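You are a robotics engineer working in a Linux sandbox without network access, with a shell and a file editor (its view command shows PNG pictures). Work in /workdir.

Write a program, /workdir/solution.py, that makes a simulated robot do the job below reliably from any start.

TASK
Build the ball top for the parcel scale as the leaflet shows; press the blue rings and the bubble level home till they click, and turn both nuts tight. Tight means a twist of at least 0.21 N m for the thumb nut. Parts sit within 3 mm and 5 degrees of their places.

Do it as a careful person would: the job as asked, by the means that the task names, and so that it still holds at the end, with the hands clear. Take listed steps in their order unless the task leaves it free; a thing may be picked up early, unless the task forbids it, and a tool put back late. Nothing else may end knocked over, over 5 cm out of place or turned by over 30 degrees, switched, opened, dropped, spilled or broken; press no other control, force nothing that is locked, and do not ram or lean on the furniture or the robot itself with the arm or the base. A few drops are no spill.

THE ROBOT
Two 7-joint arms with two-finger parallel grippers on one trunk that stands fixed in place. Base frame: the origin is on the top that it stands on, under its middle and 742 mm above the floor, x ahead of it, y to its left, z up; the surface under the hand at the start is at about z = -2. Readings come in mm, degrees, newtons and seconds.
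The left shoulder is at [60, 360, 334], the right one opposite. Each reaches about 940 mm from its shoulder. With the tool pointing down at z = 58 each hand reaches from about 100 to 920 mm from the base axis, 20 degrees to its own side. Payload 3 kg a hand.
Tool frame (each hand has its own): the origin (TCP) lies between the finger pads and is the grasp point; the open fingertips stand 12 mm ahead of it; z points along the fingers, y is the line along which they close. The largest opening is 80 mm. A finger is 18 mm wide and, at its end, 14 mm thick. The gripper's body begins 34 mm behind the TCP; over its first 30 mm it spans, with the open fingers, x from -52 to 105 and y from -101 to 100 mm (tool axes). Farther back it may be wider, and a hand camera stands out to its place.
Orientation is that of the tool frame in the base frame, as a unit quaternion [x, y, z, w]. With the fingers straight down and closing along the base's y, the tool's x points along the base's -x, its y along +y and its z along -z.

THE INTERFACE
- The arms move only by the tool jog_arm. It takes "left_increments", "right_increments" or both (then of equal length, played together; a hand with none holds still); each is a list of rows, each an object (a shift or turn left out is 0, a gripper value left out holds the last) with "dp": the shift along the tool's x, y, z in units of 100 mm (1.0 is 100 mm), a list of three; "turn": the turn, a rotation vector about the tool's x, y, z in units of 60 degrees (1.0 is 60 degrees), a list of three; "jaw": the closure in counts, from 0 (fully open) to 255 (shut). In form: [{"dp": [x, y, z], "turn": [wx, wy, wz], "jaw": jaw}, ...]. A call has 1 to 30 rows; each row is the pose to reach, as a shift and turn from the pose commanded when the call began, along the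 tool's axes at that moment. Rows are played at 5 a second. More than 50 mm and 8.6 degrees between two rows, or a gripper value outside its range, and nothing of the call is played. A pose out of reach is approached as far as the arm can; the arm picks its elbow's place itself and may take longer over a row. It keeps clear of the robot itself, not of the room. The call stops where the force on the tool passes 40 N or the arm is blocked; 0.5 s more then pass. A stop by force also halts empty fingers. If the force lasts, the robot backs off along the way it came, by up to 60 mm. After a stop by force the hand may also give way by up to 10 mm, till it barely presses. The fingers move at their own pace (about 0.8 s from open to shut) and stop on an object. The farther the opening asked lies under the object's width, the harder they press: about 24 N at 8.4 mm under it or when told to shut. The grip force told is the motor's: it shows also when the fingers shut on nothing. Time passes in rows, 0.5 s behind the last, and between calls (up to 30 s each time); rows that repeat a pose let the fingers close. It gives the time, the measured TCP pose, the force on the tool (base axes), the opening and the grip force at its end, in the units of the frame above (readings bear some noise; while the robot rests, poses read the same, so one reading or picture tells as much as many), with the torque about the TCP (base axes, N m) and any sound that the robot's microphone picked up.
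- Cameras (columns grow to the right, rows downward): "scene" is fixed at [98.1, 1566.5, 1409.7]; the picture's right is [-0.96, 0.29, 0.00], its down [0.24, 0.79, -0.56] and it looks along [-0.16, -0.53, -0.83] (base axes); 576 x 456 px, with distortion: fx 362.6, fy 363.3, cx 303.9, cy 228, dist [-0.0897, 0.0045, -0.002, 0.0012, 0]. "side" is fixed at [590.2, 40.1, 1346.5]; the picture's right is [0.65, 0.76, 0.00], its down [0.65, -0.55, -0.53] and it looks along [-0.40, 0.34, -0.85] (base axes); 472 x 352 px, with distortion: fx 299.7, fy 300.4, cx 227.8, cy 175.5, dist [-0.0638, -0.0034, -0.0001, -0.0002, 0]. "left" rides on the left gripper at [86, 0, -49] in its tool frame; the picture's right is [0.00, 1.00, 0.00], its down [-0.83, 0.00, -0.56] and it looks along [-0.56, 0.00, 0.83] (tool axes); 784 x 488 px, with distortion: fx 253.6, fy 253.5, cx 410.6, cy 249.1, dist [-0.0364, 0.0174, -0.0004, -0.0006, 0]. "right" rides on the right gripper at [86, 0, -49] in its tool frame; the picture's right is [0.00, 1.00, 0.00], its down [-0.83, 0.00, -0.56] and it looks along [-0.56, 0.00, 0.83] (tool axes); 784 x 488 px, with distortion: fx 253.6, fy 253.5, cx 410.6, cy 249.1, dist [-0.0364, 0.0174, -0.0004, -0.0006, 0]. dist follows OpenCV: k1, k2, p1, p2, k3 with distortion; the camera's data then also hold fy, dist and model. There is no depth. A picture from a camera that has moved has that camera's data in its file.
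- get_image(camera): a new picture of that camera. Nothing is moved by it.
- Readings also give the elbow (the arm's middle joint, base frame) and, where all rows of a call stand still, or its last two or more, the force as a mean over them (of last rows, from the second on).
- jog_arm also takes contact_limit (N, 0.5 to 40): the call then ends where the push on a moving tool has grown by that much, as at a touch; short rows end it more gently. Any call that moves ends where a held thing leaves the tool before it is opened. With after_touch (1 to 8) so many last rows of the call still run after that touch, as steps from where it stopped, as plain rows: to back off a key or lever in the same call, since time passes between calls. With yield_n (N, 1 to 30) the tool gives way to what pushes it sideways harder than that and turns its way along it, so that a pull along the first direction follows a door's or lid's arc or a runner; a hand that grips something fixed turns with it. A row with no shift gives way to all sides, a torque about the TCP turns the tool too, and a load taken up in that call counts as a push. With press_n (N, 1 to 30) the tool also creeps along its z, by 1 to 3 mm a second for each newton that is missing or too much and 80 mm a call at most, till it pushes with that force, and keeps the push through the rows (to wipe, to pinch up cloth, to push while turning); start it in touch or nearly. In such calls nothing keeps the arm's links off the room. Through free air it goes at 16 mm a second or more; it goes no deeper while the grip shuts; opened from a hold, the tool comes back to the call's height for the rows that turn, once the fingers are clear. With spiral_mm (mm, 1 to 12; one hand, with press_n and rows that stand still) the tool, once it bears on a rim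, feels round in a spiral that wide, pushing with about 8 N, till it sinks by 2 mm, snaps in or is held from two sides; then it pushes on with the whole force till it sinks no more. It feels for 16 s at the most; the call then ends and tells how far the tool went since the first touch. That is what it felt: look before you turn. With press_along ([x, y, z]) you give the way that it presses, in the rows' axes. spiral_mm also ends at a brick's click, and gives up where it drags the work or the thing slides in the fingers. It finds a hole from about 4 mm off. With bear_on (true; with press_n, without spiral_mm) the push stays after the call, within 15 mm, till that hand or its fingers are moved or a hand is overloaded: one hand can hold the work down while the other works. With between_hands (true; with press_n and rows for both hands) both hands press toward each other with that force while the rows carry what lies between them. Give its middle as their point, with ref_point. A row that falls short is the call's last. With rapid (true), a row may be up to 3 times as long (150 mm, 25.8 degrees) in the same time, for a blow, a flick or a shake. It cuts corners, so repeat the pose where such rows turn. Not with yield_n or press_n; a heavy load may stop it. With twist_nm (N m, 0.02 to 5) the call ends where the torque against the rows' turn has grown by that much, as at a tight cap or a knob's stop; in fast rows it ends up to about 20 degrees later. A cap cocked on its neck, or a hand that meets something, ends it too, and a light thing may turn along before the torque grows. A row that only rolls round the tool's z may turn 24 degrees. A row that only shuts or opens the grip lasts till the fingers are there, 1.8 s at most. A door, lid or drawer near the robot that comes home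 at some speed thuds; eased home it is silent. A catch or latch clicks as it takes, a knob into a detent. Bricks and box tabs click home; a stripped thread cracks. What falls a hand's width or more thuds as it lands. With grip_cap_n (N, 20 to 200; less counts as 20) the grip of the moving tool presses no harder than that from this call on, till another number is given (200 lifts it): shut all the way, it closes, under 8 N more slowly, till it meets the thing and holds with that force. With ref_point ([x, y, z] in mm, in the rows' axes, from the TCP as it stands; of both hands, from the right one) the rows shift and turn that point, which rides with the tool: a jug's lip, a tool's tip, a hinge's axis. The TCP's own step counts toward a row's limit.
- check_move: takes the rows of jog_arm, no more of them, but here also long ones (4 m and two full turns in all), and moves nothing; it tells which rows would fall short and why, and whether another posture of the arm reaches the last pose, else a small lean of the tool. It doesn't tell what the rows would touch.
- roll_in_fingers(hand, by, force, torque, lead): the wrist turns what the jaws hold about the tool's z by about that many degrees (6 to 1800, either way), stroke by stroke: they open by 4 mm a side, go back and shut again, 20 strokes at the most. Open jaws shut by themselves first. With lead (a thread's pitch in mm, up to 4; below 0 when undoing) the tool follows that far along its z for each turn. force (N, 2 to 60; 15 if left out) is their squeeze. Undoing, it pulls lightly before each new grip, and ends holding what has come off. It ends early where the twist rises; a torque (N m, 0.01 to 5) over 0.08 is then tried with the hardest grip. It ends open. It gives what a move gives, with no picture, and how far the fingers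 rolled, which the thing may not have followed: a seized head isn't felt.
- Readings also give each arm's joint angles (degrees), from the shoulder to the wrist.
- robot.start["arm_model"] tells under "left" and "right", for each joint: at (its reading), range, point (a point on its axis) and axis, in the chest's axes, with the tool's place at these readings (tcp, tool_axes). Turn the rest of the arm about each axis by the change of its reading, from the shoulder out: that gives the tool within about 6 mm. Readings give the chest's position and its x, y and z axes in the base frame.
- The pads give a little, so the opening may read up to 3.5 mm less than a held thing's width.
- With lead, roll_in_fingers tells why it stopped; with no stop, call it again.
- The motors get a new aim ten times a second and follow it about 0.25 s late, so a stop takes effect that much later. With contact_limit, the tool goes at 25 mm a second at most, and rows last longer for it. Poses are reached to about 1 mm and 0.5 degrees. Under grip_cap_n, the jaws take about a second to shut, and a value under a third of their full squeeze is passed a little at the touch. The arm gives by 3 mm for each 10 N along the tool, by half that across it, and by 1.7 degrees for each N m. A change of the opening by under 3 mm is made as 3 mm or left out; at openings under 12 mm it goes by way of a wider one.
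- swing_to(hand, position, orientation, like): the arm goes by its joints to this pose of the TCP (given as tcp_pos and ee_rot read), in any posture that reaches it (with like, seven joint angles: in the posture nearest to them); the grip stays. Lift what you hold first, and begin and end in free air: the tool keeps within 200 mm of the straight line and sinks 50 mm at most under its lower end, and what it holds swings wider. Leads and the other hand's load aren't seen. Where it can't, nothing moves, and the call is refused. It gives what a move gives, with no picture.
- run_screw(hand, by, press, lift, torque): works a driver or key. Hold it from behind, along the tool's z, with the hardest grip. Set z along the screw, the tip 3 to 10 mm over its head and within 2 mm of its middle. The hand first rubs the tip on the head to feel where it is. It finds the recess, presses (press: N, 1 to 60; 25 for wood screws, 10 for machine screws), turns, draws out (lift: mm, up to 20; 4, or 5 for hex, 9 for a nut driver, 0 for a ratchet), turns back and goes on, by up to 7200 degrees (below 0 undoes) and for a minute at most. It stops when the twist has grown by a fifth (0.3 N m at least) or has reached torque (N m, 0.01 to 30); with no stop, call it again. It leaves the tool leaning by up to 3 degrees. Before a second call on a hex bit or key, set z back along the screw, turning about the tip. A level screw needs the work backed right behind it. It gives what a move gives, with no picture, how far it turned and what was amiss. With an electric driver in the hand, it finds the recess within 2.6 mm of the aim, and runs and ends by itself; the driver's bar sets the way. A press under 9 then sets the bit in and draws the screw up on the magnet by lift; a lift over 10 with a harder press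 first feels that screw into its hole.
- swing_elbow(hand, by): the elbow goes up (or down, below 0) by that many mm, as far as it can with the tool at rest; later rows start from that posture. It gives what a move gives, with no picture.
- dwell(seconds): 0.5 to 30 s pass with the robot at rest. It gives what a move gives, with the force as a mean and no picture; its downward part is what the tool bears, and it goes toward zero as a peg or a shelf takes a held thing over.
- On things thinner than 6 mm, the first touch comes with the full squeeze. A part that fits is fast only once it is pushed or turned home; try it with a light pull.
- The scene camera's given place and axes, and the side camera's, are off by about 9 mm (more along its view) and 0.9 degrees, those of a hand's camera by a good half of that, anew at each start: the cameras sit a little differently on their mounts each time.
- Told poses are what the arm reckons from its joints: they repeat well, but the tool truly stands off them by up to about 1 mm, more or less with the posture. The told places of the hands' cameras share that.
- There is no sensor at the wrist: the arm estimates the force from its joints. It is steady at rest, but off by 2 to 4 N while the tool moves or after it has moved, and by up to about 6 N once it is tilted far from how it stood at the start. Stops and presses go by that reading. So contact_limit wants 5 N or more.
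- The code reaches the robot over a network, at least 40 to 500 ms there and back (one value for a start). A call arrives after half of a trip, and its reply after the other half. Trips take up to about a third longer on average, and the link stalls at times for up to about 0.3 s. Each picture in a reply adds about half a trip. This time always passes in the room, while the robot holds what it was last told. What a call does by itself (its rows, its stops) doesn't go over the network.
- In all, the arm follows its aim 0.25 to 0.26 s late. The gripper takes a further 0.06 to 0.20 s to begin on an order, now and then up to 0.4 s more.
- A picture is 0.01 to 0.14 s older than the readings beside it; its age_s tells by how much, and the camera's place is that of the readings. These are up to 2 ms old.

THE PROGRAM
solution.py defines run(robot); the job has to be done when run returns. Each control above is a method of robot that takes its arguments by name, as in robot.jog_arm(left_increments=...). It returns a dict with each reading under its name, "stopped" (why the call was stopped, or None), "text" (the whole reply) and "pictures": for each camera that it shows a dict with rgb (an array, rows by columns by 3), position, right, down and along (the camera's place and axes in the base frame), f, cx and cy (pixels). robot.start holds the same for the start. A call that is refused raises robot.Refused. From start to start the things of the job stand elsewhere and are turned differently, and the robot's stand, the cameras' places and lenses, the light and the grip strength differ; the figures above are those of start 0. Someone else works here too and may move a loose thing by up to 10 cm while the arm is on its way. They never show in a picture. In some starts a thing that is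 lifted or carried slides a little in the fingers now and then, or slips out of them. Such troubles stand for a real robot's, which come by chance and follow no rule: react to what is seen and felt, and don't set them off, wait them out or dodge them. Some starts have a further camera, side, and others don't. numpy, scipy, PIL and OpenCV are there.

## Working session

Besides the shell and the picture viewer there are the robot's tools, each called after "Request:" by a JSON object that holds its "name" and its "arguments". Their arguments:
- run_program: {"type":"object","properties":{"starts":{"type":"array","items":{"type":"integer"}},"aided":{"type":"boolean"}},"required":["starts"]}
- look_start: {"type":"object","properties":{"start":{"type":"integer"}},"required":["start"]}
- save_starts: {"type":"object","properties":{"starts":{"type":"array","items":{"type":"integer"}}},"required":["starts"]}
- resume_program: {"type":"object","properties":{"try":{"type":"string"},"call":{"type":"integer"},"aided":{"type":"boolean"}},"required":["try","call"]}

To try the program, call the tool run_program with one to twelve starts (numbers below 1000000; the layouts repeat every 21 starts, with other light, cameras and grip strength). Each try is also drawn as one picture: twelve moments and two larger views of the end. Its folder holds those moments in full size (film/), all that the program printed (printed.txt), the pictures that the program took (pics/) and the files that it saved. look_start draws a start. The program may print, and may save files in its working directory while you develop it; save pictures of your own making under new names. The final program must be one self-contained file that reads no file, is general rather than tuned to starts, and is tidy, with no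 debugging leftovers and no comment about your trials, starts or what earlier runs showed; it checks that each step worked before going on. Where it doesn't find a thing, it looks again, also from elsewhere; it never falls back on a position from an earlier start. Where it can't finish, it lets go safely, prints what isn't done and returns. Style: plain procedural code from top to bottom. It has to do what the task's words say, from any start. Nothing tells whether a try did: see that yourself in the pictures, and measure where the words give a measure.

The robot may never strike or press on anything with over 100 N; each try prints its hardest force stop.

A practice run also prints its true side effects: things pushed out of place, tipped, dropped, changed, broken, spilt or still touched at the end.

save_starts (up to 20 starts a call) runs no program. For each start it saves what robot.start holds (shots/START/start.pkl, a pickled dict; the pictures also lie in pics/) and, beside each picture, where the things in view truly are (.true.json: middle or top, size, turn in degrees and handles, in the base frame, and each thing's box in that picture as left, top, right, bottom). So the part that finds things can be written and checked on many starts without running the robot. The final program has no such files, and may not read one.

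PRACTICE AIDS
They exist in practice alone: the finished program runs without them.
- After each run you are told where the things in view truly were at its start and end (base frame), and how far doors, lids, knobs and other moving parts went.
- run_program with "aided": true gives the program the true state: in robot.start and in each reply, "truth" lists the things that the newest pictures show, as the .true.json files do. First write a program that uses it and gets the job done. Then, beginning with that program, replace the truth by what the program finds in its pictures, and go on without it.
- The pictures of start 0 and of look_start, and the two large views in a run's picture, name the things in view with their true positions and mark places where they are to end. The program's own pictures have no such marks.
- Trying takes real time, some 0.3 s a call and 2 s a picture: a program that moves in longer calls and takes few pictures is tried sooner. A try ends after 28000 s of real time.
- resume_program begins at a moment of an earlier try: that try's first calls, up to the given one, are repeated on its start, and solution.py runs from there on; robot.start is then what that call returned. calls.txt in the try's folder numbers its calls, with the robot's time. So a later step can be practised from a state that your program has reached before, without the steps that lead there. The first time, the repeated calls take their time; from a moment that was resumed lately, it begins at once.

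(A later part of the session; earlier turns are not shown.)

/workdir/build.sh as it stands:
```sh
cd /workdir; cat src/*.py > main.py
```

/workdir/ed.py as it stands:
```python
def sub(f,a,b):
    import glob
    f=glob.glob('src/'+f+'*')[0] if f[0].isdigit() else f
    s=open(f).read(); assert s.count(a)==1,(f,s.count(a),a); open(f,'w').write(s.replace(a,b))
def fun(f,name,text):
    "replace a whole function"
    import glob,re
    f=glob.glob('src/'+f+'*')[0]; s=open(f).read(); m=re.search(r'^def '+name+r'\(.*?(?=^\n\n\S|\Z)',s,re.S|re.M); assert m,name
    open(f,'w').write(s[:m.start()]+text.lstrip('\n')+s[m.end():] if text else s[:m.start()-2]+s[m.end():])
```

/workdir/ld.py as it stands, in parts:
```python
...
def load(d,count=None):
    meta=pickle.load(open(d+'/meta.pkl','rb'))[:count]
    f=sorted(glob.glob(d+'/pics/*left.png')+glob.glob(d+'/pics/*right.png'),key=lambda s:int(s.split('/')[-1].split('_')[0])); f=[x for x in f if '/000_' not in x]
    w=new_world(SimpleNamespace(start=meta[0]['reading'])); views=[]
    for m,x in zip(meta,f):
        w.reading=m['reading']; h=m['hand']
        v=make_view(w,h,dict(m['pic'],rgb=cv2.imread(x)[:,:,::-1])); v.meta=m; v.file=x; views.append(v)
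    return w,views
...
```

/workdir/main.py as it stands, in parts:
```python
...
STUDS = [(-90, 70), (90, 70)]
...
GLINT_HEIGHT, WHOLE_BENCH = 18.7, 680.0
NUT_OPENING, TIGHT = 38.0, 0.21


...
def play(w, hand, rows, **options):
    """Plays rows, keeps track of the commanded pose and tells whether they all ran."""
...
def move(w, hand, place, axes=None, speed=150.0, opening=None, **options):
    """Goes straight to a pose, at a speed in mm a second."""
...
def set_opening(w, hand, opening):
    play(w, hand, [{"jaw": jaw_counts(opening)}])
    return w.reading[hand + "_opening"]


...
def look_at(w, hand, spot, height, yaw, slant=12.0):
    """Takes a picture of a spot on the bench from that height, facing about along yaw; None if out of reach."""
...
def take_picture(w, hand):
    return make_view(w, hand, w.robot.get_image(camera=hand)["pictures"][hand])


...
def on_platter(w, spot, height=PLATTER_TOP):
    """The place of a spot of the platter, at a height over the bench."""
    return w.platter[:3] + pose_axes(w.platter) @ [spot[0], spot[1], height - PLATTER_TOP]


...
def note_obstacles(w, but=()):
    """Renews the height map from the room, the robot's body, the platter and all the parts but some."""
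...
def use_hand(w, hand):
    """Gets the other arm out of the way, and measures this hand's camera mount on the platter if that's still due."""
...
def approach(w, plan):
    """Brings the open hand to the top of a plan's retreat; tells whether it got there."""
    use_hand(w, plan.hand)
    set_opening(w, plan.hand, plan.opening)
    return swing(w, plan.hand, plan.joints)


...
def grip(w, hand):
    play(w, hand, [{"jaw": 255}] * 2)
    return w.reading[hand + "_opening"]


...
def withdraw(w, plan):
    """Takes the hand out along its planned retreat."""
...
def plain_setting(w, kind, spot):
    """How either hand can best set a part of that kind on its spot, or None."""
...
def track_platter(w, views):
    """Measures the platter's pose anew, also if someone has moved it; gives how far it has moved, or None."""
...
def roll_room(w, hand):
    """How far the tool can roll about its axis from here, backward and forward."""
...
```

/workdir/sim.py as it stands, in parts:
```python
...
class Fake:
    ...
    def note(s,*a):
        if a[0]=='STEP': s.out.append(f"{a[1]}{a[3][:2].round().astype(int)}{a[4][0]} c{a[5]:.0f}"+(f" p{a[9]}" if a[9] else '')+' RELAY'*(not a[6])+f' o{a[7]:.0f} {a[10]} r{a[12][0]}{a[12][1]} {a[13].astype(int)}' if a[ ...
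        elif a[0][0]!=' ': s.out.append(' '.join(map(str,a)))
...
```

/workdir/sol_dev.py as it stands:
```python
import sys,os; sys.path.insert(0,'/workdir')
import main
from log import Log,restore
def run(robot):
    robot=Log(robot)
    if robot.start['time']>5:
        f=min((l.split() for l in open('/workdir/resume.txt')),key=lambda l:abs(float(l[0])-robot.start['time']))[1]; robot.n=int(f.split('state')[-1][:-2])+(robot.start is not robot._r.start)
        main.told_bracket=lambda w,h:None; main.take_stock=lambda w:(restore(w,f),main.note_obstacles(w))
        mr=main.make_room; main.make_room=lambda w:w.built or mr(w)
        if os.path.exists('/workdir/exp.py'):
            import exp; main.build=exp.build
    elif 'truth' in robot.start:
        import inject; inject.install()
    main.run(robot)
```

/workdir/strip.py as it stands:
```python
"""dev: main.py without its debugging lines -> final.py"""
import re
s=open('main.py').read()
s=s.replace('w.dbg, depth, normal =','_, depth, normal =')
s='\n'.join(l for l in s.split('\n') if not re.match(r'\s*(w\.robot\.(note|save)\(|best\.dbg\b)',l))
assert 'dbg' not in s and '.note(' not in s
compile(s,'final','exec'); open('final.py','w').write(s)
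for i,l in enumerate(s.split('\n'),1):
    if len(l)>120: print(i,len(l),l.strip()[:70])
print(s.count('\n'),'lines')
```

Request:
{"name": "resume_program", "arguments": {"try": "067_start184", "call": 661, "aided": true}}

```text
start 184: the program ran to its end; ended at 1612 s after 404 calls; force stops 0; side effects: none; picture: runs/072_start184/film.png
truly, at the start (base frame, mm): ball top platter middle [329.0, 298.0, 24.0], turned -90.0 degrees; ball cup middle [209.0, 483.0, 7.0], turned 95.0 degrees; steel ball middle [416.0, 518.0, 3.0], turned 82.0 degrees; ball cup middle [293.0, 557.0, 7.0], turned -155.0 degrees; steel ball middle [502.0, 205.0, 3.0], turned 96.0 degrees; ball cup middle [201.0, 636.0, 7.0], turned -165.0 degrees; steel ball middle [465.0, 325.0, 9.0], turned -35.0 degrees; ball cup middle [362.0, 565.0, 7.0], turned -104.0 degrees; steel ball middle [314.0, 102.0, 3.0], turned -13.0 degrees; ball cup middle [554.0, 573.0, 7.0], turned 57.0 degrees; steel ball middle [310.0, 51.0, 3.0], turned -6.0 degrees; stop bar middle [459.0, 478.0, 4.0], turned -93.0 degrees; retaining ring middle [117.0, 216.0, -4.0], turned -87.0 degrees; retaining ring middle [257.0, 22.0, -4.0], turned 170.0 degrees; retaining ring middle [114.0, 29.0, -4.0], turned -26.0 degrees; retaining ring middle [409.0, -1.0, -4.0], turned 161.0 degrees
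truly, at the end (base frame, mm): ball top platter middle [329.0, 298.0, 24.0], turned -90.0 degrees; ball cup middle [276.0, 219.0, 17.0], turned 74.0 degrees; steel ball middle [278.0, 379.0, 29.0], turned -124.0 degrees; ball cup middle [348.0, 218.0, 17.0], turned 34.0 degrees; steel ball middle [276.0, 219.0, 29.0], turned -41.0 degrees; steel ball middle [349.0, 378.0, 29.0], turned 15.0 degrees; steel ball middle [349.0, 218.0, 29.0], turned 6.0 degrees; steel ball middle [321.0, 299.0, 29.0], turned -66.0 degrees; stop bar middle [398.0, 298.0, 34.0], turned -91.0 degrees; retaining ring middle [276.0, 219.0, 30.0], turned 22.0 degrees; retaining ring middle [348.0, 218.0, 30.0], turned 160.0 degrees; retaining ring middle [278.0, 378.0, 30.0], turned -78.0 degrees; retaining ring middle [349.0, 378.0, 30.0], turned -9.0 degrees; retaining ring middle [321.0, 299.0, 30.0], turned -66.0 degrees; bubble level middle [266.0, 299.0, 21.0], turned 173.0 degrees; thumb nut middle [398.0, 208.0, 55.0], turned 92.0 degrees
own: pl cu ba cu ba ba ba ba ba ri ri ri ri ri le nu 
0 184.0 pl cu ba cu ba ba ba ba ba ri ri ri ri ri le nu 
from 184.0 241:0.07 238:0.10 235:0.05 232:0.08 229:0.09 226:0.03 223:-0.01 220:-0.02 217:0.06 214:0.04 212:0.12 211:0.09 208:0.09 206:0.09 204:0.07 201:0.23 199:0.25 196:0.32 194:0.29 192:0.40 189:0.44 187:0.47 185:0.49 183:0.46 182:0.46 182:0.43 182:0.28 182:0.18 released 182.0 0.15
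from 182.0 239:0.05 237:0.07 234:0.03 231:0.09 228:0.05 225:-0.02 223:-0.03 220:0.05 217:0.06 215:0.09 212:-0.03 209:0.12 207:0.11 204:0.10 202:0.21 199:0.21 197:0.31 194:0.29 192:0.44 189:0.48 187:0.57 185:0.53 183:0.54 182:0.53 182:0.49 182:0.40 182:0.34 182:0.32 released 182.0 0.13
from 182.0 239:0.19 236:0.20 233:0.20 230:0.16 226:0.14 224:0.07 221:0.10 218:0.04 215:0.05 212:-0.01 210:0.06 207:0.14 205:0.25 202:0.19 199:0.23 197:0.31 195:0.33 192:0.47 190:0.35 187:0.51 185:0.51 183:0.56 183:0.56 182:0.50 182:0.44 182:0.31 182:0.24 182:0.26 released 182.0 0.06
from 182.0 236:-0.04 233:-0.12 231:-0.09 227:-0.03 224:-0.03 222:-0.05 219:0.05 216:0.06 213:0.02 210:0.12 208:0.12 205:0.17 202:0.31 200:0.28 197:0.27 195:0.50 192:0.43 190:0.52 188:0.58 185:0.59 183:0.56 183:0.42 182:0.34 182:0.39 182:0.35 182:0.26 182:0.33 182:0.28 released 182.0 0.12
from 182.0 233:0.04 230:0.02 227:0.01 224:-0.04 221:0.01 219:0.05 216:0.02 213:0.05 210:0.16 208:0.19 205:0.10 202:0.26 200:0.22 197:0.31 195:0.42 193:0.44 190:0.48 188:0.53 186:0.55 183:0.46 183:0.41 182:0.47 182:0.32 182:0.36 182:0.28 182:0.18 182:0.13 182:0.04 released 182.0 -0.01
```

```bash
cd /workdir && cp fallback2.py solution.py
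grep -l -i "crack" runs/*/log.txt | wc -l
cat runs/0[4-6]*/log.txt | grep -a "^ *stroke" | awk '{print $2}' | sort -n | uniq -c | tr '\n' ' '; echo
grep -n "def stroke" -B1 -A34 src/80_place.py; cat ed.py; grep -a "op 2[78]" runs/065_start171/log.txt | tail -1 | cut -c1-200
```

```text
0
    157 30       6 40       5 50      25 60       1 70       1 140      13 150      44 270      26 280      42 290     689 300      64 310      16 320       2 330 
145-
146:def stroke(w, hand, angle, step, limit):
147-    """Turns the gripped nut and lets go; tells whether it resisted with the limit or let the fingers slip."""
148-    roll(w, hand, angle, step, twist_nm=limit)
149-    resisted, loaded = "torque grew" in w.reading["text"], w.reading[hand + "_moment"][2]
150-    set_opening(w, hand, NUT_OPENING)
151-    w.robot.note("   stroke", angle, resisted, round(loaded - w.reading[hand + "_moment"][2], 2))
152-    return resisted or abs(loaded - w.reading[hand + "_moment"][2]) > 1.2 * TIGHT
153-
154-
155-def tighten(w, hold):
156-    """Runs a nut down its stud stroke by stroke till it is tight; tells whether it is."""
157-    hand, nut = hold.hand, KINDS["nut"]
158-    home = np.append(held_pose(hold, pose_of(w, hand))[:2], w.bench + nut.seat + nut.grip)
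159-    turned = min(roll_room(w, hand)[1], 160)
160-    start_thread(w, hold, turned)
161-    set_opening(w, hand, NUT_OPENING)
162-    while turned < 11 * 360:
163-        move(w, hand, home + max(5 - turned / 360, -0.5) * UP, tool_axes(heading(-w.aim[hand][1][:, 0])))
164-        roll(w, hand, -(roll_room(w, hand)[0] // 30 * 30 or 20))
165-        angle = max(roll_room(w, hand)[1], 20)
166-        if grip(w, hand) < nut.width - 4:
167-            break
168-        if stroke(w, hand, angle, 22, 1.4 * TIGHT) and turned > 3.5 * 360:
169-            roll(w, hand, -min(roll_room(w, hand)[0], 60))
170-            grip(w, hand)
171-            if stroke(w, hand, 30, 3, 1.7 * TIGHT):
172-                return True
173-        turned += angle
174-    return False
175-
176-
177-def bulge(view, pose):
178-    """By how much the middle of a ball's place outshines what is round it; the flat floor of an empty cup doesn't."""
179-    chart = make_chart(pose, 10, 0.5)
180-    grey, distance = flatten(view, chart, pose[2] + GLINT_HEIGHT)[0].mean(2), np.hypot(*(chart.points - pose[:2]).T)
def sub(f,a,b):
    import glob
    f=glob.glob('src/'+f+'*')[0] if f[0].isdigit() else f
    s=open(f).read(); assert s.count(a)==1,(f,s.count(a),a); open(f,'w').write(s.replace(a,b))
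def fun(f,name,text):
    "replace a whole function"
    import glob,re
    f=glob.glob('src/'+f+'*')[0]; s=open(f).read(); m=re.search(r'^def '+name+r'\(.*?(?=^\n\n\S|\Z)',s,re.S|re.M); assert m,name
    open(f,'w').write(s[:m.start()]+text.lstrip('\n')+s[m.end():] if text else s[:m.start()-2]+s[m.end():])
601 968s/1322 jog_a l twist=0.357 [188.8  73.9  71.9] F [ 1 -2 -1] Mz -0.13 op 27.3 q [ -29  -12  109  167   52   15 -122]  stopped in row 2 (left hand): the torque grew by the amount asked; cp is now
```

```bash
cd /workdir && python - <<'E'
import glob,re,numpy as np
# Mz at rest with open fingers between strokes: spread per nut
out=[]
for f in sorted(glob.glob('runs/06[1-5]*/log.txt')):
    cur=[]
    for l in open(f,errors='ignore'):
        m=re.search(r'Mz (\S+).*op (3[78]\.\d)',l) or None
        if m and 'jog' in l: cur.append(float(m.group(1)))
        if 'swing' in l:
            if len(cur)>15: out.append((np.mean(cur),np.std(cur),np.abs(np.array(cur)-np.mean(cur)).max()))
            cur=[]
o=np.array(out); print(len(o)); print(np.percentile(o,[0,10,50,90,100],axis=0).round(2))
E
tail -5 resume.txt; grep -a "saved\|stroke 30 " runs/065_start171/log.txt | tail -5
```

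```text
44
[[-0.11  0.04  0.07]
 [-0.08  0.05  0.11]
 [-0.01  0.07  0.16]
 [ 0.12  0.1   0.21]
 [ 0.2   0.1   0.28]]
89 /workdir/runs/040_start22/state73.z
344 /workdir/runs/045_start22/state219.z
965.9 /workdir/runs/063_start163/state555.z
saved 455
saved 479
   stroke 30 True -0.24
saved 539
   stroke 30 True -0.2
```

```bash
cd /workdir && cp -r src src_bak11 && python - <<'E'
from ed import *
fun('80','stroke','''
def stroke(w, hand, angle):
    """Turns the gripped nut briskly and lets go; tells whether it seemed to resist."""
    roll(w, hand, angle, twist_nm=FIRM_TWIST)
    resisted, loaded = "torque grew" in w.reading["text"], w.reading[hand + "_moment"][2]
    set_opening(w, hand, NUT_OPENING)
    w.robot.note("   stroke", angle, resisted, round(loaded - w.reading[hand + "_moment"][2], 2))
    return resisted or abs(loaded - w.reading[hand + "_moment"][2]) > TIGHT


def step_round(w, hand, angle, count):
    """Rolls the tool in steps; gives the twist after each, which reads more truly at rest than on the move."""
    twists = []
    for _ in range(count):
        roll(w, hand, angle / count)
        twists.append(w.reading[hand + "_moment"][2])
    return twists


def pull_up(w, hand):
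    """Turns a seated nut on slowly, by more than one of its flats or till the fingers slip; gives the twist it bore."""
    back, ahead = np.minimum(roll_room(w, hand), 45)
    idle = step_round(w, hand, -back, 5)
    grip(w, hand)
    loaded = step_round(w, hand, np.clip(back + ahead, 20, 45), 9)
    set_opening(w, hand, NUT_OPENING)
    w.robot.note("   pull", back, ahead, [round(t - float(np.mean(idle)), 2) for t in loaded])
    return np.mean(sorted(loaded)[-2:]) - np.mean(idle)
''')
sub('80','''        if stroke(w, hand, angle, 22, 1.4 * TIGHT) and turned > 3.5 * 360:
            roll(w, hand, -min(roll_room(w, hand)[0], 60))
            grip(w, hand)
            if stroke(w, hand, 30, 3, 1.7 * TIGHT):
                return True
''','''        if stroke(w, hand, angle) and turned > 3.5 * 360 and all(pull_up(w, hand) > FIRM_TWIST for _ in range(2)):
            return True
''')
fun('80','roll','''
def roll(w, hand, angle, **options):
    """Rolls the tool about its axis, clockwise from above."""
    count = int(abs(angle) / 22) + 1
    play(w, hand, [{"turn": [0, 0, float(angle * k / count / 60)]} for k in range(1, count + 1)], **options)
''')
sub('00','NUT_OPENING, TIGHT = 38.0, 0.21\n','''NUT_OPENING = 38.0
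# The twist in N m at which a nut is tight, and what a reading must show to be sure of that.
TIGHT, FIRM_TWIST = 0.21, 0.29
''')
E
grep -n "roll(w" src/*.py; sh build.sh; python strip.py
python - <<'E'
import glob,pickle,numpy as np
o=[]
for f in sorted(glob.glob('/workdir/runs/0[56]*/meta.pkl')):
    try: M=pickle.load(open(f,'rb'))
    except Exception: continue
    g=[m['reading'][h+'_grasp_force'] for m in M for h in ('left','right') if m['reading'].get(h+'_grasp_force',0)>5]
    if len(M)>90: o.append((round(float(np.median(g)),1),f.split('/')[-2]))
print(sorted(o))
E
grep -al "stroke [456]0 " runs/0[56]*/log.txt
```

```text
src/80_place.py:131:def roll(w, hand, angle, **options):
src/80_place.py:147:    roll(w, hand, angle, twist_nm=FIRM_TWIST)
src/80_place.py:158:        roll(w, hand, angle / count)
src/80_place.py:183:        roll(w, hand, -(roll_room(w, hand)[0] // 30 * 30 or 20))
2387 lines
[(22.9, '061_start151'), (24.8, '051_start10'), (24.9, '052_start143'), (25.9, '065_start167'), (26.0, '061_start152'), (26.1, '065_start168'), (26.8, '050_start13'), (26.8, '050_start3'), (26.8, '065_start172'), (26.9, '052_start138'), (26.9, '053_start148'), (26.9, '059_start148'), (27.0, '061_start148'), (27.9, '052_start142'), (27.9, '053_start146'), (28.0, '052_start140'), (28.8, '059_start149'), (28.9, '050_start1'), (28.9, '061_start149'), (29.0, '062_start158'), (29.0, '063_start164'), (29.8, '063_start166'), (30.0, '059_start1072'), (30.9, '053_start150'), (30.9, '062_start156'), (31.0, '052_start141'), (31.0, '059_start1010'), (31.0, '062_start157'), (31.1, '051_start7'), (32.0, '063_start162'), (33.0, '065_start169'), (34.0, '063_start163'), (35.0, '050_start2'), (35.0, '053_start145'), (36.0, '052_start139'), (36.7, '053_start144'), (36.9, '051_start16'), (37.0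, '059_start8'), (37.0, '063_start161'), (37.1, '051_start12'), (39.0, '050_start11'), (39.8, '051_start14'), (40.0, '059_start1093'), (40.0, '062_start160'), (40.9, '061_start154'), (41.0, '050_start4'), (41.2, '051_start15'), (42.9, '063_start165'), (43.9, '062_start159'), (44.0, '065_start171'), (44.1, '062_start155'), (45.0, '061_start153')]
runs/052_start142/log.txt
```

```bash
cd /workdir; for r in 061_start151 061_start153 052_start142; do n=$(grep -a "^saved" runs/$r/log.txt | tail -3 | awk '{print $2}'); echo $r $n; grep -a -n "^saved\|stroke 30 \|check bar" runs/$r/log.txt | tail -6 | tr '\n' ';'; echo; for k in $n; do grep "^$k " runs/$r/calls.txt; done; done
```

```text
061_start151 455 480 542
653:saved 455;689:   check bar (0, 70) 0.46;690:saved 480;766:   stroke 30 True -0.16;772:saved 542;847:   stroke 30 True -0.21;
455 1004.0 s get_image
480 1052.1 s get_image
542 1190.4 s get_image
061_start153 428 452 520
626:saved 428;661:   check bar (0, 70) 0.82;662:saved 452;744:   stroke 30 True 0.04;750:saved 520;828:   stroke 30 True -0.23;
428 640.9 s get_image
452 675.2 s get_image
520 801.9 s get_image
052_start142 463 485 726
808:   stroke 30 False -0.05;814:   stroke 30 False -0.03;969:   stroke 30 False 0.0;980:   stroke 30 True -0.19;986:saved 726;1080:   stroke 30 True -0.07;
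463 844.3 s get_image
485 878.1 s get_image
726 1188.1 s get_image
```

```bash
cd /workdir && printf "1052.1 /workdir/runs/061_start151/state480.z\n675.2 /workdir/runs/061_start153/state452.z\n878.1 /workdir/runs/052_start142/state485.z\n" > resume.txt
cat > exp.py <<'E'
"""dev: finish the build, then audit each nut's true angle under a long further turn"""
import numpy as np, main
from main import *
real=main.build
def yaw(w,h,spot):
    for d,y in ((110,0),(150,0),(150,45),(190,0),(110,90),(150,-45)):
        if not look_at(w,h,on_platter(w,(np.sign(spot[0])*(90+d),60)),200,w.platter[3]+(y if spot[0]>0 else 180-y),36): continue
        T=w.robot.meta[-1]['truth']; T=T['things'] if isinstance(T,dict) else T
        n=[t for t in T if t['name']=='thumb nut' and np.linalg.norm(t['centre'][:2]-on_platter(w,spot)[:2])<9]; p=[t for t in T if t['name']=='ball top platter']
        if n: return n[0]['yaw'],p and p[0]['yaw']
def build(w):
    real(w); note_obstacles(w)
    for spot in STUDS:
        plan=plain_setting(w,'nut',spot); h=plan.hand; use_hand(w,h); a=yaw(w,h,spot); approach(w,plan); track_platter(w,[take_picture(w,h)])
        move(w,h,on_platter(w,spot,74),speed=16,contact_limit=8); set_opening(w,h,NUT_OPENING); t=[round(float(pull_up(w,h)),2) for _ in range(4)]; withdraw(w,plan)
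        print(spot,'true yaw (nut, platter)',a,'->',yaw(w,h,spot),t)
E
cp sol_dev.py solution.py
```

```text
(no output)
```

Request:
{"name": "resume_program", "arguments": {"try": "061_start151", "call": 480, "aided": true}}

```text
start 151: the program ran to its end; ended at 1736 s after 377 calls; force stops 0; side effects: none; picture: runs/073_start151/film.png
truly, at the start (base frame, mm): ball top platter middle [374.0, 302.0, 28.0], turned -100.0 degrees; ball cup middle [199.0, 478.0, 11.0], turned 13.0 degrees; steel ball middle [493.0, 307.0, 7.0], turned 110.0 degrees; ball cup middle [241.0, 547.0, 11.0], turned -159.0 degrees; steel ball middle [250.0, 332.0, 7.0], turned 74.0 degrees; ball cup middle [195.0, 275.0, 11.0], turned 60.0 degrees; steel ball middle [410.0, 82.0, 7.0], turned 58.0 degrees; ball cup middle [400.0, 505.0, 11.0], turned 106.0 degrees; steel ball middle [213.0, 118.0, 7.0], turned 126.0 degrees; ball cup middle [329.0, 499.0, 11.0], turned -88.0 degrees; steel ball middle [472.0, 202.0, 7.0], turned -130.0 degrees; stop bar middle [564.0, 469.0, 8.0], turned -95.0 degrees; retaining ring middle [79.0, 169.0, 0.0], turned 48.0 degrees; retaining ring middle [289.0, 94.0, 0.0], turned -135.0 degrees; retaining ring middle [514.0, -16.0, 0.0], turned -97.0 degrees; retaining ring middle [362.0, 21.0, 0.0], turned -55.0 degrees
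truly, at the end (base frame, mm): ball top platter middle [374.0, 302.0, 28.0], turned -100.0 degrees; steel ball middle [338.0, 391.0, 33.0], turned 139.0 degrees; ball cup middle [379.0, 219.0, 21.0], turned 71.0 degrees; steel ball middle [309.0, 234.0, 33.0], turned 96.0 degrees; ball cup middle [309.0, 234.0, 21.0], turned 160.0 degrees; steel ball middle [379.0, 219.0, 33.0], turned -13.0 degrees; ball cup middle [408.0, 378.0, 21.0], turned 145.0 degrees; steel ball middle [408.0, 378.0, 33.0], turned 22.0 degrees; ball cup middle [366.0, 303.0, 21.0], turned -150.0 degrees; steel ball middle [367.0, 303.0, 33.0], turned -42.0 degrees; stop bar middle [442.0, 289.0, 38.0], turned -101.0 degrees; retaining ring middle [309.0, 234.0, 34.0], turned 77.0 degrees; retaining ring middle [408.0, 378.0, 34.0], turned -56.0 degrees; retaining ring middle [366.0, 303.0, 34.0], turned 74.0 degrees; retaining ring middle [379.0, 219.0, 35.0], turned -166.0 degrees; retaining ring middle [337.0, 391.0, 34.0], turned 120.0 degrees
(-90, 70) true yaw (nut, platter) None -> None [0.34, 0.39, 0.4, 0.36]
(90, 70) true yaw (nut, platter) None -> None [0.44, 0.41, 0.39, 0.36]
The ball top is built.
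```

Request:
{"name": "resume_program", "arguments": {"try": "061_start153", "call": 452, "aided": true}}

```text
start 153: the program ran to its end; ended at 1196 s after 381 calls; force stops 0; side effects: none; picture: runs/074_start153/film.png
truly, at the start (base frame, mm): ball top platter middle [462.0, 488.0, 27.0], turned 53.0 degrees; ball cup middle [572.0, 658.0, 10.0], turned 4.0 degrees; steel ball middle [586.0, 373.0, 11.0], turned 59.0 degrees; ball cup middle [592.0, 805.0, 10.0], turned 20.0 degrees; steel ball middle [558.0, 138.0, 6.0], turned -138.0 degrees; ball cup middle [439.0, 794.0, 10.0], turned 84.0 degrees; steel ball middle [399.0, 666.0, 6.0], turned 168.0 degrees; ball cup middle [507.0, 743.0, 10.0], turned 80.0 degrees; steel ball middle [507.0, 671.0, 6.0], turned -7.0 degrees; ball cup middle [704.0, 577.0, 10.0], turned 111.0 degrees; steel ball middle [511.0, 209.0, 6.0], turned -46.0 degrees; stop bar middle [813.0, 616.0, 7.0], turned -47.0 degrees; retaining ring middle [333.0, 567.0, -1.0], turned 66.0 degrees; retaining ring middle [361.0, 325.0, -1.0], turned -83.0 degrees; retaining ring middle [647.0, 523.0, -1.0], turned -162.0 degrees; retaining ring middle [425.0, 291.0, -1.0], turned 133.0 degrees
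truly, at the end (base frame, mm): ball top platter middle [461.0, 488.0, 27.0], turned 54.0 degrees; ball cup middle [493.0, 564.0, 20.0], turned -143.0 degrees; steel ball middle [456.0, 392.0, 32.0], turned 15.0 degrees; ball cup middle [397.0, 435.0, 20.0], turned 5.0 degrees; steel ball middle [551.0, 522.0, 32.0], turned -20.0 degrees; ball cup middle [468.0, 483.0, 20.0], turned 27.0 degrees; steel ball middle [397.0, 435.0, 32.0], turned -39.0 degrees; ball cup middle [551.0, 521.0, 20.0], turned -7.0 degrees; steel ball middle [492.0, 564.0, 32.0], turned 130.0 degrees; ball cup middle [456.0, 392.0, 20.0], turned 44.0 degrees; steel ball middle [468.0, 483.0, 32.0], turned -35.0 degrees; stop bar middle [404.0, 529.0, 36.0], turned -126.0 degrees; retaining ring middle [493.0, 564.0, 32.0], turned 130.0 degrees; retaining ring middle [456.0, 392.0, 32.0], turned 140.0 degrees; retaining ring middle [397.0, 435.0, 32.0], turned 100.0 degrees; retaining ring middle [468.0, 483.0, 32.0], turned 126.0 degrees
(-90, 70) true yaw (nut, platter) None -> None [0.65, 0.65, 0.66, 0.55]
(90, 70) true yaw (nut, platter) None -> None [0.55, 0.65, 0.74, 0.57]
The ball top is built.
```

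```bash
cd /workdir && cp fallback2.py solution.py; for r in $(ls runs | tail -2); do echo $r; grep -a "pull\|stroke.*True\|crack\|check nut" runs/$r/log.txt | cut -c1-150; done
```

```text
073_start151
   stroke 300 True 0.01
   pull 45 45 [0.08, 0.25, 0.33, 0.2, 0.04, 0.19, 0.18, 0.26, 0.38]
   pull 45 45 [0.11, 0.08, 0.34, 0.31, 0.29, 0.37, 0.28, 0.06, 0.34]
   check nut (-90, 70) 0.53
   stroke 300 True 0.04
   pull 45 45 [0.14, 0.11, 0.2, 0.13, 0.02, 0.22, 0.27, 0.31, 0.26]
   pull 45 45 [0.06, 0.47, 0.33, 0.29, 0.27, 0.19, 0.16, 0.21, 0.43]
   check nut (90, 70) 0.78
   pull 20 45 [0.17, -0.1, 0.26, 0.35, 0.3, 0.17, 0.06, 0.17, 0.33]
   pull 40 45 [0.05, 0.31, 0.38, 0.31, 0.35, 0.13, -0.03, 0.29, 0.39]
   pull 45 45 [0.05, 0.16, 0.37, 0.43, 0.33, 0.13, 0.17, 0.26, 0.26]
   pull 45 45 [0.12, 0.06, 0.32, 0.23, 0.31, 0.24, 0.18, 0.18, 0.4]
   pull 45 45 [0.12, 0.18, 0.49, 0.39, 0.13, 0.29, 0.15, 0.21, 0.31]
   pull 45 45 [0.03, 0.05, 0.39, 0.36, 0.27, 0.26, 0.15, 0.16, 0.43]
   pull 45 45 [0.12, 0.14, 0.43, 0.29, 0.19, 0.14, 0.13, 0.04, 0.35]
   pull 45 45 [0.2, 0.07, 0.37, 0.27, 0.22, 0.18, 0.06, 0.13, 0.36]
074_start153
   stroke 300 True -0.27
   pull 45 45 [0.25, 0.33, 0.35, 0.48, 0.56, 0.56, 0.54, 0.54, 0.32]
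   pull 45 45 [0.74, 0.5, 0.46, 0.28, 0.15, 0.32, 0.53, 0.59, 0.44]
   check nut (-90, 70) 0.68
   stroke 300 True -0.2
   pull 45 45 [0.3, 0.44, 0.32, 0.09, 0.44, 0.58, 0.52, 0.71, 0.83]
   pull 45 45 [0.16, 0.45, 0.77, 0.61, 0.44, 0.22, 0.23, 0.3, 0.5]
   check nut (90, 70) 0.59
   pull 10 45 [0.41, 0.31, 0.4, 0.64, 0.65, 0.47, 0.36, 0.11, 0.18]
   pull 40 45 [0.33, 0.23, 0.7, 0.57, 0.57, 0.47, 0.27, 0.08, 0.59]
   pull 45 45 [0.29, 0.08, 0.43, 0.77, 0.54, 0.42, 0.16, 0.28, 0.44]
   pull 45 45 [0.42, 0.29, 0.41, 0.54, 0.43, 0.57, 0.5, 0.12, 0.22]
   pull 0 45 [0.54, 0.27, 0.42, 0.26, 0.17, 0.4, 0.55, 0.28, 0.29]
   pull 45 45 [0.62, 0.67, 0.42, 0.31, 0.38, 0.31, 0.6, 0.48, 0.52]
   pull 45 45 [0.58, 0.78, 0.45, 0.39, 0.27, 0.09, 0.43, 0.71, 0.44]
   pull 45 45 [0.39, 0.59, 0.52, 0.41, 0.3, 0.21, 0.29, 0.52, 0.55]
```

```bash
cd /workdir; cmp solution.py fallback2.py && echo restored; python - <<'E'
import pickle
M=pickle.load(open('runs/074_start153/meta.pkl','rb'))
for m in M[-16:]:
    T=m['truth']; print(m['n'],T and ' '.join(t['name'].split()[-1][:2] for t in T))
E
```

```text
restored
731 pl cu ba cu ba cu ba cu ba cu ba ba ri ri ri ri
733 pl cu ba cu ba cu ba cu ba cu ba ba ri ri ri ri
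735 pl cu ba cu ba cu ba cu ba cu ba ba ri ri ri ri
737 pl cu ba cu ba cu ba cu ba cu ba ba ri ri ri ri
739 pl cu ba cu ba cu ba cu ba cu ba ba ri ri ri ri
741 pl cu ba cu ba cu ba cu ba cu ba ba ri ri ri ri
743 pl cu ba cu ba cu ba cu ba cu ba ba ri ri ri ri
745 pl cu ba cu ba cu ba cu ba cu ba ba ri ri ri ri
747 pl cu ba cu ba cu ba cu ba cu ba ba ri ri ri ri
750 pl cu ba cu ba cu ba cu ba cu ba ba ri ri ri ri
819 pl cu ba cu ba cu ba cu ba cu ba ba ri ri ri ri
821 pl cu ba cu ba cu ba cu ba cu ba ba ri ri ri ri
823 pl cu ba cu ba cu ba cu ba cu ba ba ri ri ri ri
825 pl cu ba cu ba cu ba cu ba cu ba ba ri ri ri ri
827 pl cu ba cu ba cu ba cu ba cu ba ba ri ri ri ri
829 pl cu ba cu ba cu ba cu ba cu ba ba ri ri ri ri
```

```bash
cd /workdir && mv exp.py exp_old3.py; cp sol_dev.py solution.py
```

```text
(no output)
```

Request:
{"name": "resume_program", "arguments": {"try": "052_start142", "call": 485}}

```text
start 142: the simulator could not run this start; take another
```

```bash
cd /workdir && cp fallback2.py solution.py; for r in $(ls runs | tail -1); do echo $r; grep -a "pull\|stroke.*True\|crack\|check nut" runs/$r/log.txt | cut -c1-150; done
```

```text
075_start142
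   stroke 60 True -0.01
```

```bash
cd /workdir; ls runs/075_start142; tail -4 runs/075_start142/log.txt | cut -c1-220; cat runs/075_start142/printed.txt 2>/dev/null | tail -5; free -m | head -2; df -h /workdir | tail -1; python - <<'E'
import pickle,zlib
a=pickle.loads(zlib.decompress(open('runs/052_start142/state485.z','rb').read())); b=pickle.loads(zlib.decompress(open('runs/065_start171/state479.z','rb').read())); print(set(b)-set(a))
E
```

```text
log.txt
meta.pkl
pics
printed.txt
solution.py
state485.z
   stroke 60 False -0.02
686 1148s/247 jog_a l [398.6 388.   69.9] F [-1  0  0] Mz 0.03 op 37.6 q [  96  -18 -115  161  -57   19   45] 
687 1150s/248 jog_a l [398.6 388.2  69.8] F [-3 -1  0] Mz 0.0 op 37.6 q [ 108  -11 -124  163  -42   14   95] 
688 1151s/250 jog_a l [398.3 388.5  69.6] F [-4 -1  0] Mz 0.07 op 27.6 q [ 108  -11 -124  163  -42   14   95] 
               total        used        free      shared  buff/cache   available
Mem:            3984         370        3594          13         288        3614
/dev/vda        252G   17G   65G  21% /
{'kit'}
```

```bash
cd /workdir; cp sol_dev.py solution.py
```

```text
(no output)
```

Request:
{"name": "resume_program", "arguments": {"try": "052_start142", "call": 485}}

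```text
start 142: the program crashed; ended at 1415 s after 426 calls; force stops 0; side effects: bt nut0 is still touched; picture: runs/076_start142/film.png
truly, at the start (base frame, mm): ball top platter middle [329.0, 298.0, 31.0], turned -90.0 degrees; ball cup middle [209.0, 483.0, 13.0], turned 95.0 degrees; steel ball middle [416.0, 518.0, 10.0], turned 82.0 degrees; ball cup middle [293.0, 557.0, 13.0], turned -155.0 degrees; steel ball middle [502.0, 205.0, 10.0], turned 96.0 degrees; ball cup middle [201.0, 636.0, 13.0], turned -165.0 degrees; steel ball middle [465.0, 325.0, 16.0], turned -35.0 degrees; ball cup middle [362.0, 565.0, 13.0], turned -104.0 degrees; steel ball middle [314.0, 102.0, 10.0], turned -13.0 degrees; ball cup middle [554.0, 573.0, 13.0], turned 57.0 degrees; steel ball middle [310.0, 51.0, 10.0], turned -6.0 degrees; stop bar middle [459.0, 478.0, 10.0], turned -93.0 degrees; retaining ring middle [117.0, 216.0, 3.0], turned -87.0 degrees; retaining ring middle [257.0, 22.0, 3.0], turned 170.0 degrees; retaining ring middle [114.0, 29.0, 3.0], turned -26.0 degrees; retaining ring middle [409.0, -1.0, 3.0], turned 161.0 degrees
truly, at the end (base frame, mm): ball top platter middle [328.0, 299.0, 31.0], turned -90.0 degrees; ball cup middle [277.0, 219.0, 23.0], turned 74.0 degrees; steel ball middle [277.0, 379.0, 36.0], turned 145.0 degrees; ball cup middle [321.0, 299.0, 23.0], turned 155.0 degrees; steel ball middle [277.0, 220.0, 36.0], turned -63.0 degrees; ball cup middle [277.0, 379.0, 23.0], turned 43.0 degrees; steel ball middle [349.0, 379.0, 36.0], turned 12.0 degrees; ball cup middle [349.0, 218.0, 23.0], turned -153.0 degrees; steel ball middle [321.0, 299.0, 36.0], turned 27.0 degrees; ball cup middle [349.0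, 379.0, 23.0], turned 140.0 degrees; steel ball middle [349.0, 218.0, 36.0], turned 61.0 degrees; stop bar middle [398.0, 298.0, 40.0], turned -90.0 degrees; retaining ring middle [277.0, 219.0, 36.0], turned 34.0 degrees; retaining ring middle [348.0, 218.0, 37.0], turned 150.0 degrees; retaining ring middle [277.0, 379.0, 36.0], turned -119.0 degrees; retaining ring middle [349.0, 379.0, 36.0], turned -8.0 degrees
Traceback (most recent call last):
  File "solution.py", line 14, in run
    main.run(robot)
    ~~~~~~~~^^^^^^^
  File "/workdir/main.py", line 2403, in run
    build(w)
    ~~~~~^^^
  File "/workdir/main.py", line 2383, in build
    build_step(w, kind, spot)
    ~~~~~~~~~~^^^^^^^^^^^^^^^
  File "/workdir/main.py", line 2370, in build_step
    elif fetch(w, grasp, spot):
         ~~~~~^^^^^^^^^^^^^^^^
  File "/workdir/main.py", line 2262, in fetch
    if any(holding(w, hold) and put_down(w, hold, setting.hand if setting else w.main) for _ in range(3)):
       ~~~^^^^^^^^^^^^^^^^^^^^^^^^^^^^^^^^^^^^^^^^^^^^^^^^^^^^^^^^^^^^^^^^^^^^^^^^^^^^^^^^^^^^^^^^^^^^^^^
  File "/workdir/main.py", line 2262, in <genexpr>
    if any(holding(w, hold) and put_down(w, hold, setting.hand if setting else w.main) for _ in range(3)):
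                                ~~~~~~~~^^^^^^^^^^^^^^^^^^^^^^^^^^^^^^^^^^^^^^^^^^^^^^
  File "/workdir/main.py", line 1705, in put_down
    spots = spots[(off_kit(w, spots) < 0) & ~w.reserved[cells(spots)]]
                   ~~~~~~~^^^^^^^^^^
  File "/workdir/main.py", line 1342, in off_kit
    return (points @ sides - (w.kit @ sides).max(0)).max(-1)
                              ^^^^^
AttributeError: 'types.SimpleNamespace' object has no attribute 'kit'
```

```bash
cd /workdir && cp fallback2.py solution.py; for r in $(ls runs | tail -1); do echo $r; grep -a "pull\|stroke.*True\|crack\|check nut" runs/$r/log.txt | cut -c1-150; tail -2 runs/$r/log.txt | cut -c1-150; done
```

```text
076_start142
   stroke 30 True -0.08
   pull 30 30 [0.54, 0.42, 0.43, 0.17, 0.06, -0.01, 0.12, 0.37, 0.36]
   pull 45 20 [0.37, 0.4, 0.4, 0.26, 0.21, 0.16, 0.23, 0.35, 0.27]
   check nut (-90, 70) 0.86
910 1413s/656 jog_a r [144.  268.5  56.3] F [ 0 -1  0] Mz -0.22 op 28.0 q [ 37  48  42 120  -1   5 -63] 
911 1415s/658 jog_a r [224.6 267.8  96.3] F [ 0 -2  0] Mz -0.27 op 28.0 q [ 27  46  46 117  -2  15 -67] 
```

```bash
cd /workdir && python - <<'E'
from ed import *
sub('80','''        if stroke(w, hand, angle) and turned > 3.5 * 360 and all(pull_up(w, hand) > FIRM_TWIST for _ in range(2)):
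            return True
''','''        if stroke(w, hand, angle) and turned > 3.5 * 360 and pull_up(w, hand) > FIRM_TWIST:
            twist = pull_up(w, hand)
            if twist > FIRM_TWIST:
                print(f"A thumb nut is tight, at {twist:.2f} N m.")
                return True
''')
E
sh build.sh; python strip.py; cp final.py solution.py; cp final.py fallback3.py; diff fallback2.py final.py | grep -c '^[<>]'; grep -n "^def roll(" -A58 final.py
```

```text
2390 lines
48
1900:def roll(w, hand, angle, **options):
1901-    """Rolls the tool about its axis, clockwise from above."""
1902-    count = int(abs(angle) / 22) + 1
1903-    play(w, hand, [{"turn": [0, 0, float(angle * k / count / 60)]} for k in range(1, count + 1)], **options)
1904-
1905-
1906-def start_thread(w, hold, angle):
1907-    """Turns a nut about its own axis, however it lies in the fingers, with a light push."""
1908-    turns = np.linspace(0, -angle * hold.axes[:, 2], int(angle / 8) + 2)[1:]
1909-    shifts = [hold.offset - turn(vector) @ hold.offset - hold.axes[:, 2] for vector in turns]
1910-    play(w, hold.hand, [{"dp": (shift / 100).tolist(), "turn": (vector / 60).tolist()}
1911-                        for shift, vector in zip(shifts, turns)], twist_nm=0.4)
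1912-
1913-
1914-def stroke(w, hand, angle):
1915-    """Turns the gripped nut briskly and lets go; tells whether it seemed to resist."""
1916-    roll(w, hand, angle, twist_nm=FIRM_TWIST)
1917-    resisted, loaded = "torque grew" in w.reading["text"], w.reading[hand + "_moment"][2]
1918-    set_opening(w, hand, NUT_OPENING)
1919-    return resisted or abs(loaded - w.reading[hand + "_moment"][2]) > TIGHT
1920-
1921-
1922-def step_round(w, hand, angle, count):
1923-    """Rolls the tool in steps; gives the twist after each, which reads more truly at rest than on the move."""
1924-    twists = []
1925-    for _ in range(count):
1926-        roll(w, hand, angle / count)
1927-        twists.append(w.reading[hand + "_moment"][2])
1928-    return twists
1929-
1930-
1931-def pull_up(w, hand):
1932-    """Turns a seated nut on slowly, by more than one of its flats or till the fingers slip; gives the twist it bore."""
1933-    back, ahead = np.minimum(roll_room(w, hand), 45)
1934-    idle = step_round(w, hand, -back, 5)
1935-    grip(w, hand)
1936-    loaded = step_round(w, hand, np.clip(back + ahead, 20, 45), 9)
1937-    set_opening(w, hand, NUT_OPENING)
1938-    return np.mean(sorted(loaded)[-2:]) - np.mean(idle)
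1939-
1940-
1941-def tighten(w, hold):
1942-    """Runs a nut down its stud stroke by stroke till it is tight; tells whether it is."""
1943-    hand, nut = hold.hand, KINDS["nut"]
1944-    home = np.append(held_pose(hold, pose_of(w, hand))[:2], w.bench + nut.seat + nut.grip)
1945-    turned = min(roll_room(w, hand)[1], 160)
1946-    start_thread(w, hold, turned)
1947-    set_opening(w, hand, NUT_OPENING)
1948-    while turned < 11 * 360:
1949-        move(w, hand, home + max(5 - turned / 360, -0.5) * UP, tool_axes(heading(-w.aim[hand][1][:, 0])))
1950-        roll(w, hand, -(roll_room(w, hand)[0] // 30 * 30 or 20))
1951-        angle = max(roll_room(w, hand)[1], 20)
1952-        if grip(w, hand) < nut.width - 4:
1953-            break
1954-        if stroke(w, hand, angle) and turned > 3.5 * 360 and pull_up(w, hand) > FIRM_TWIST:
1955-            twist = pull_up(w, hand)
1956-            if twist > FIRM_TWIST:
1957-                print(f"A thumb nut is tight, at {twist:.2f} N m.")
1958-                return True
```

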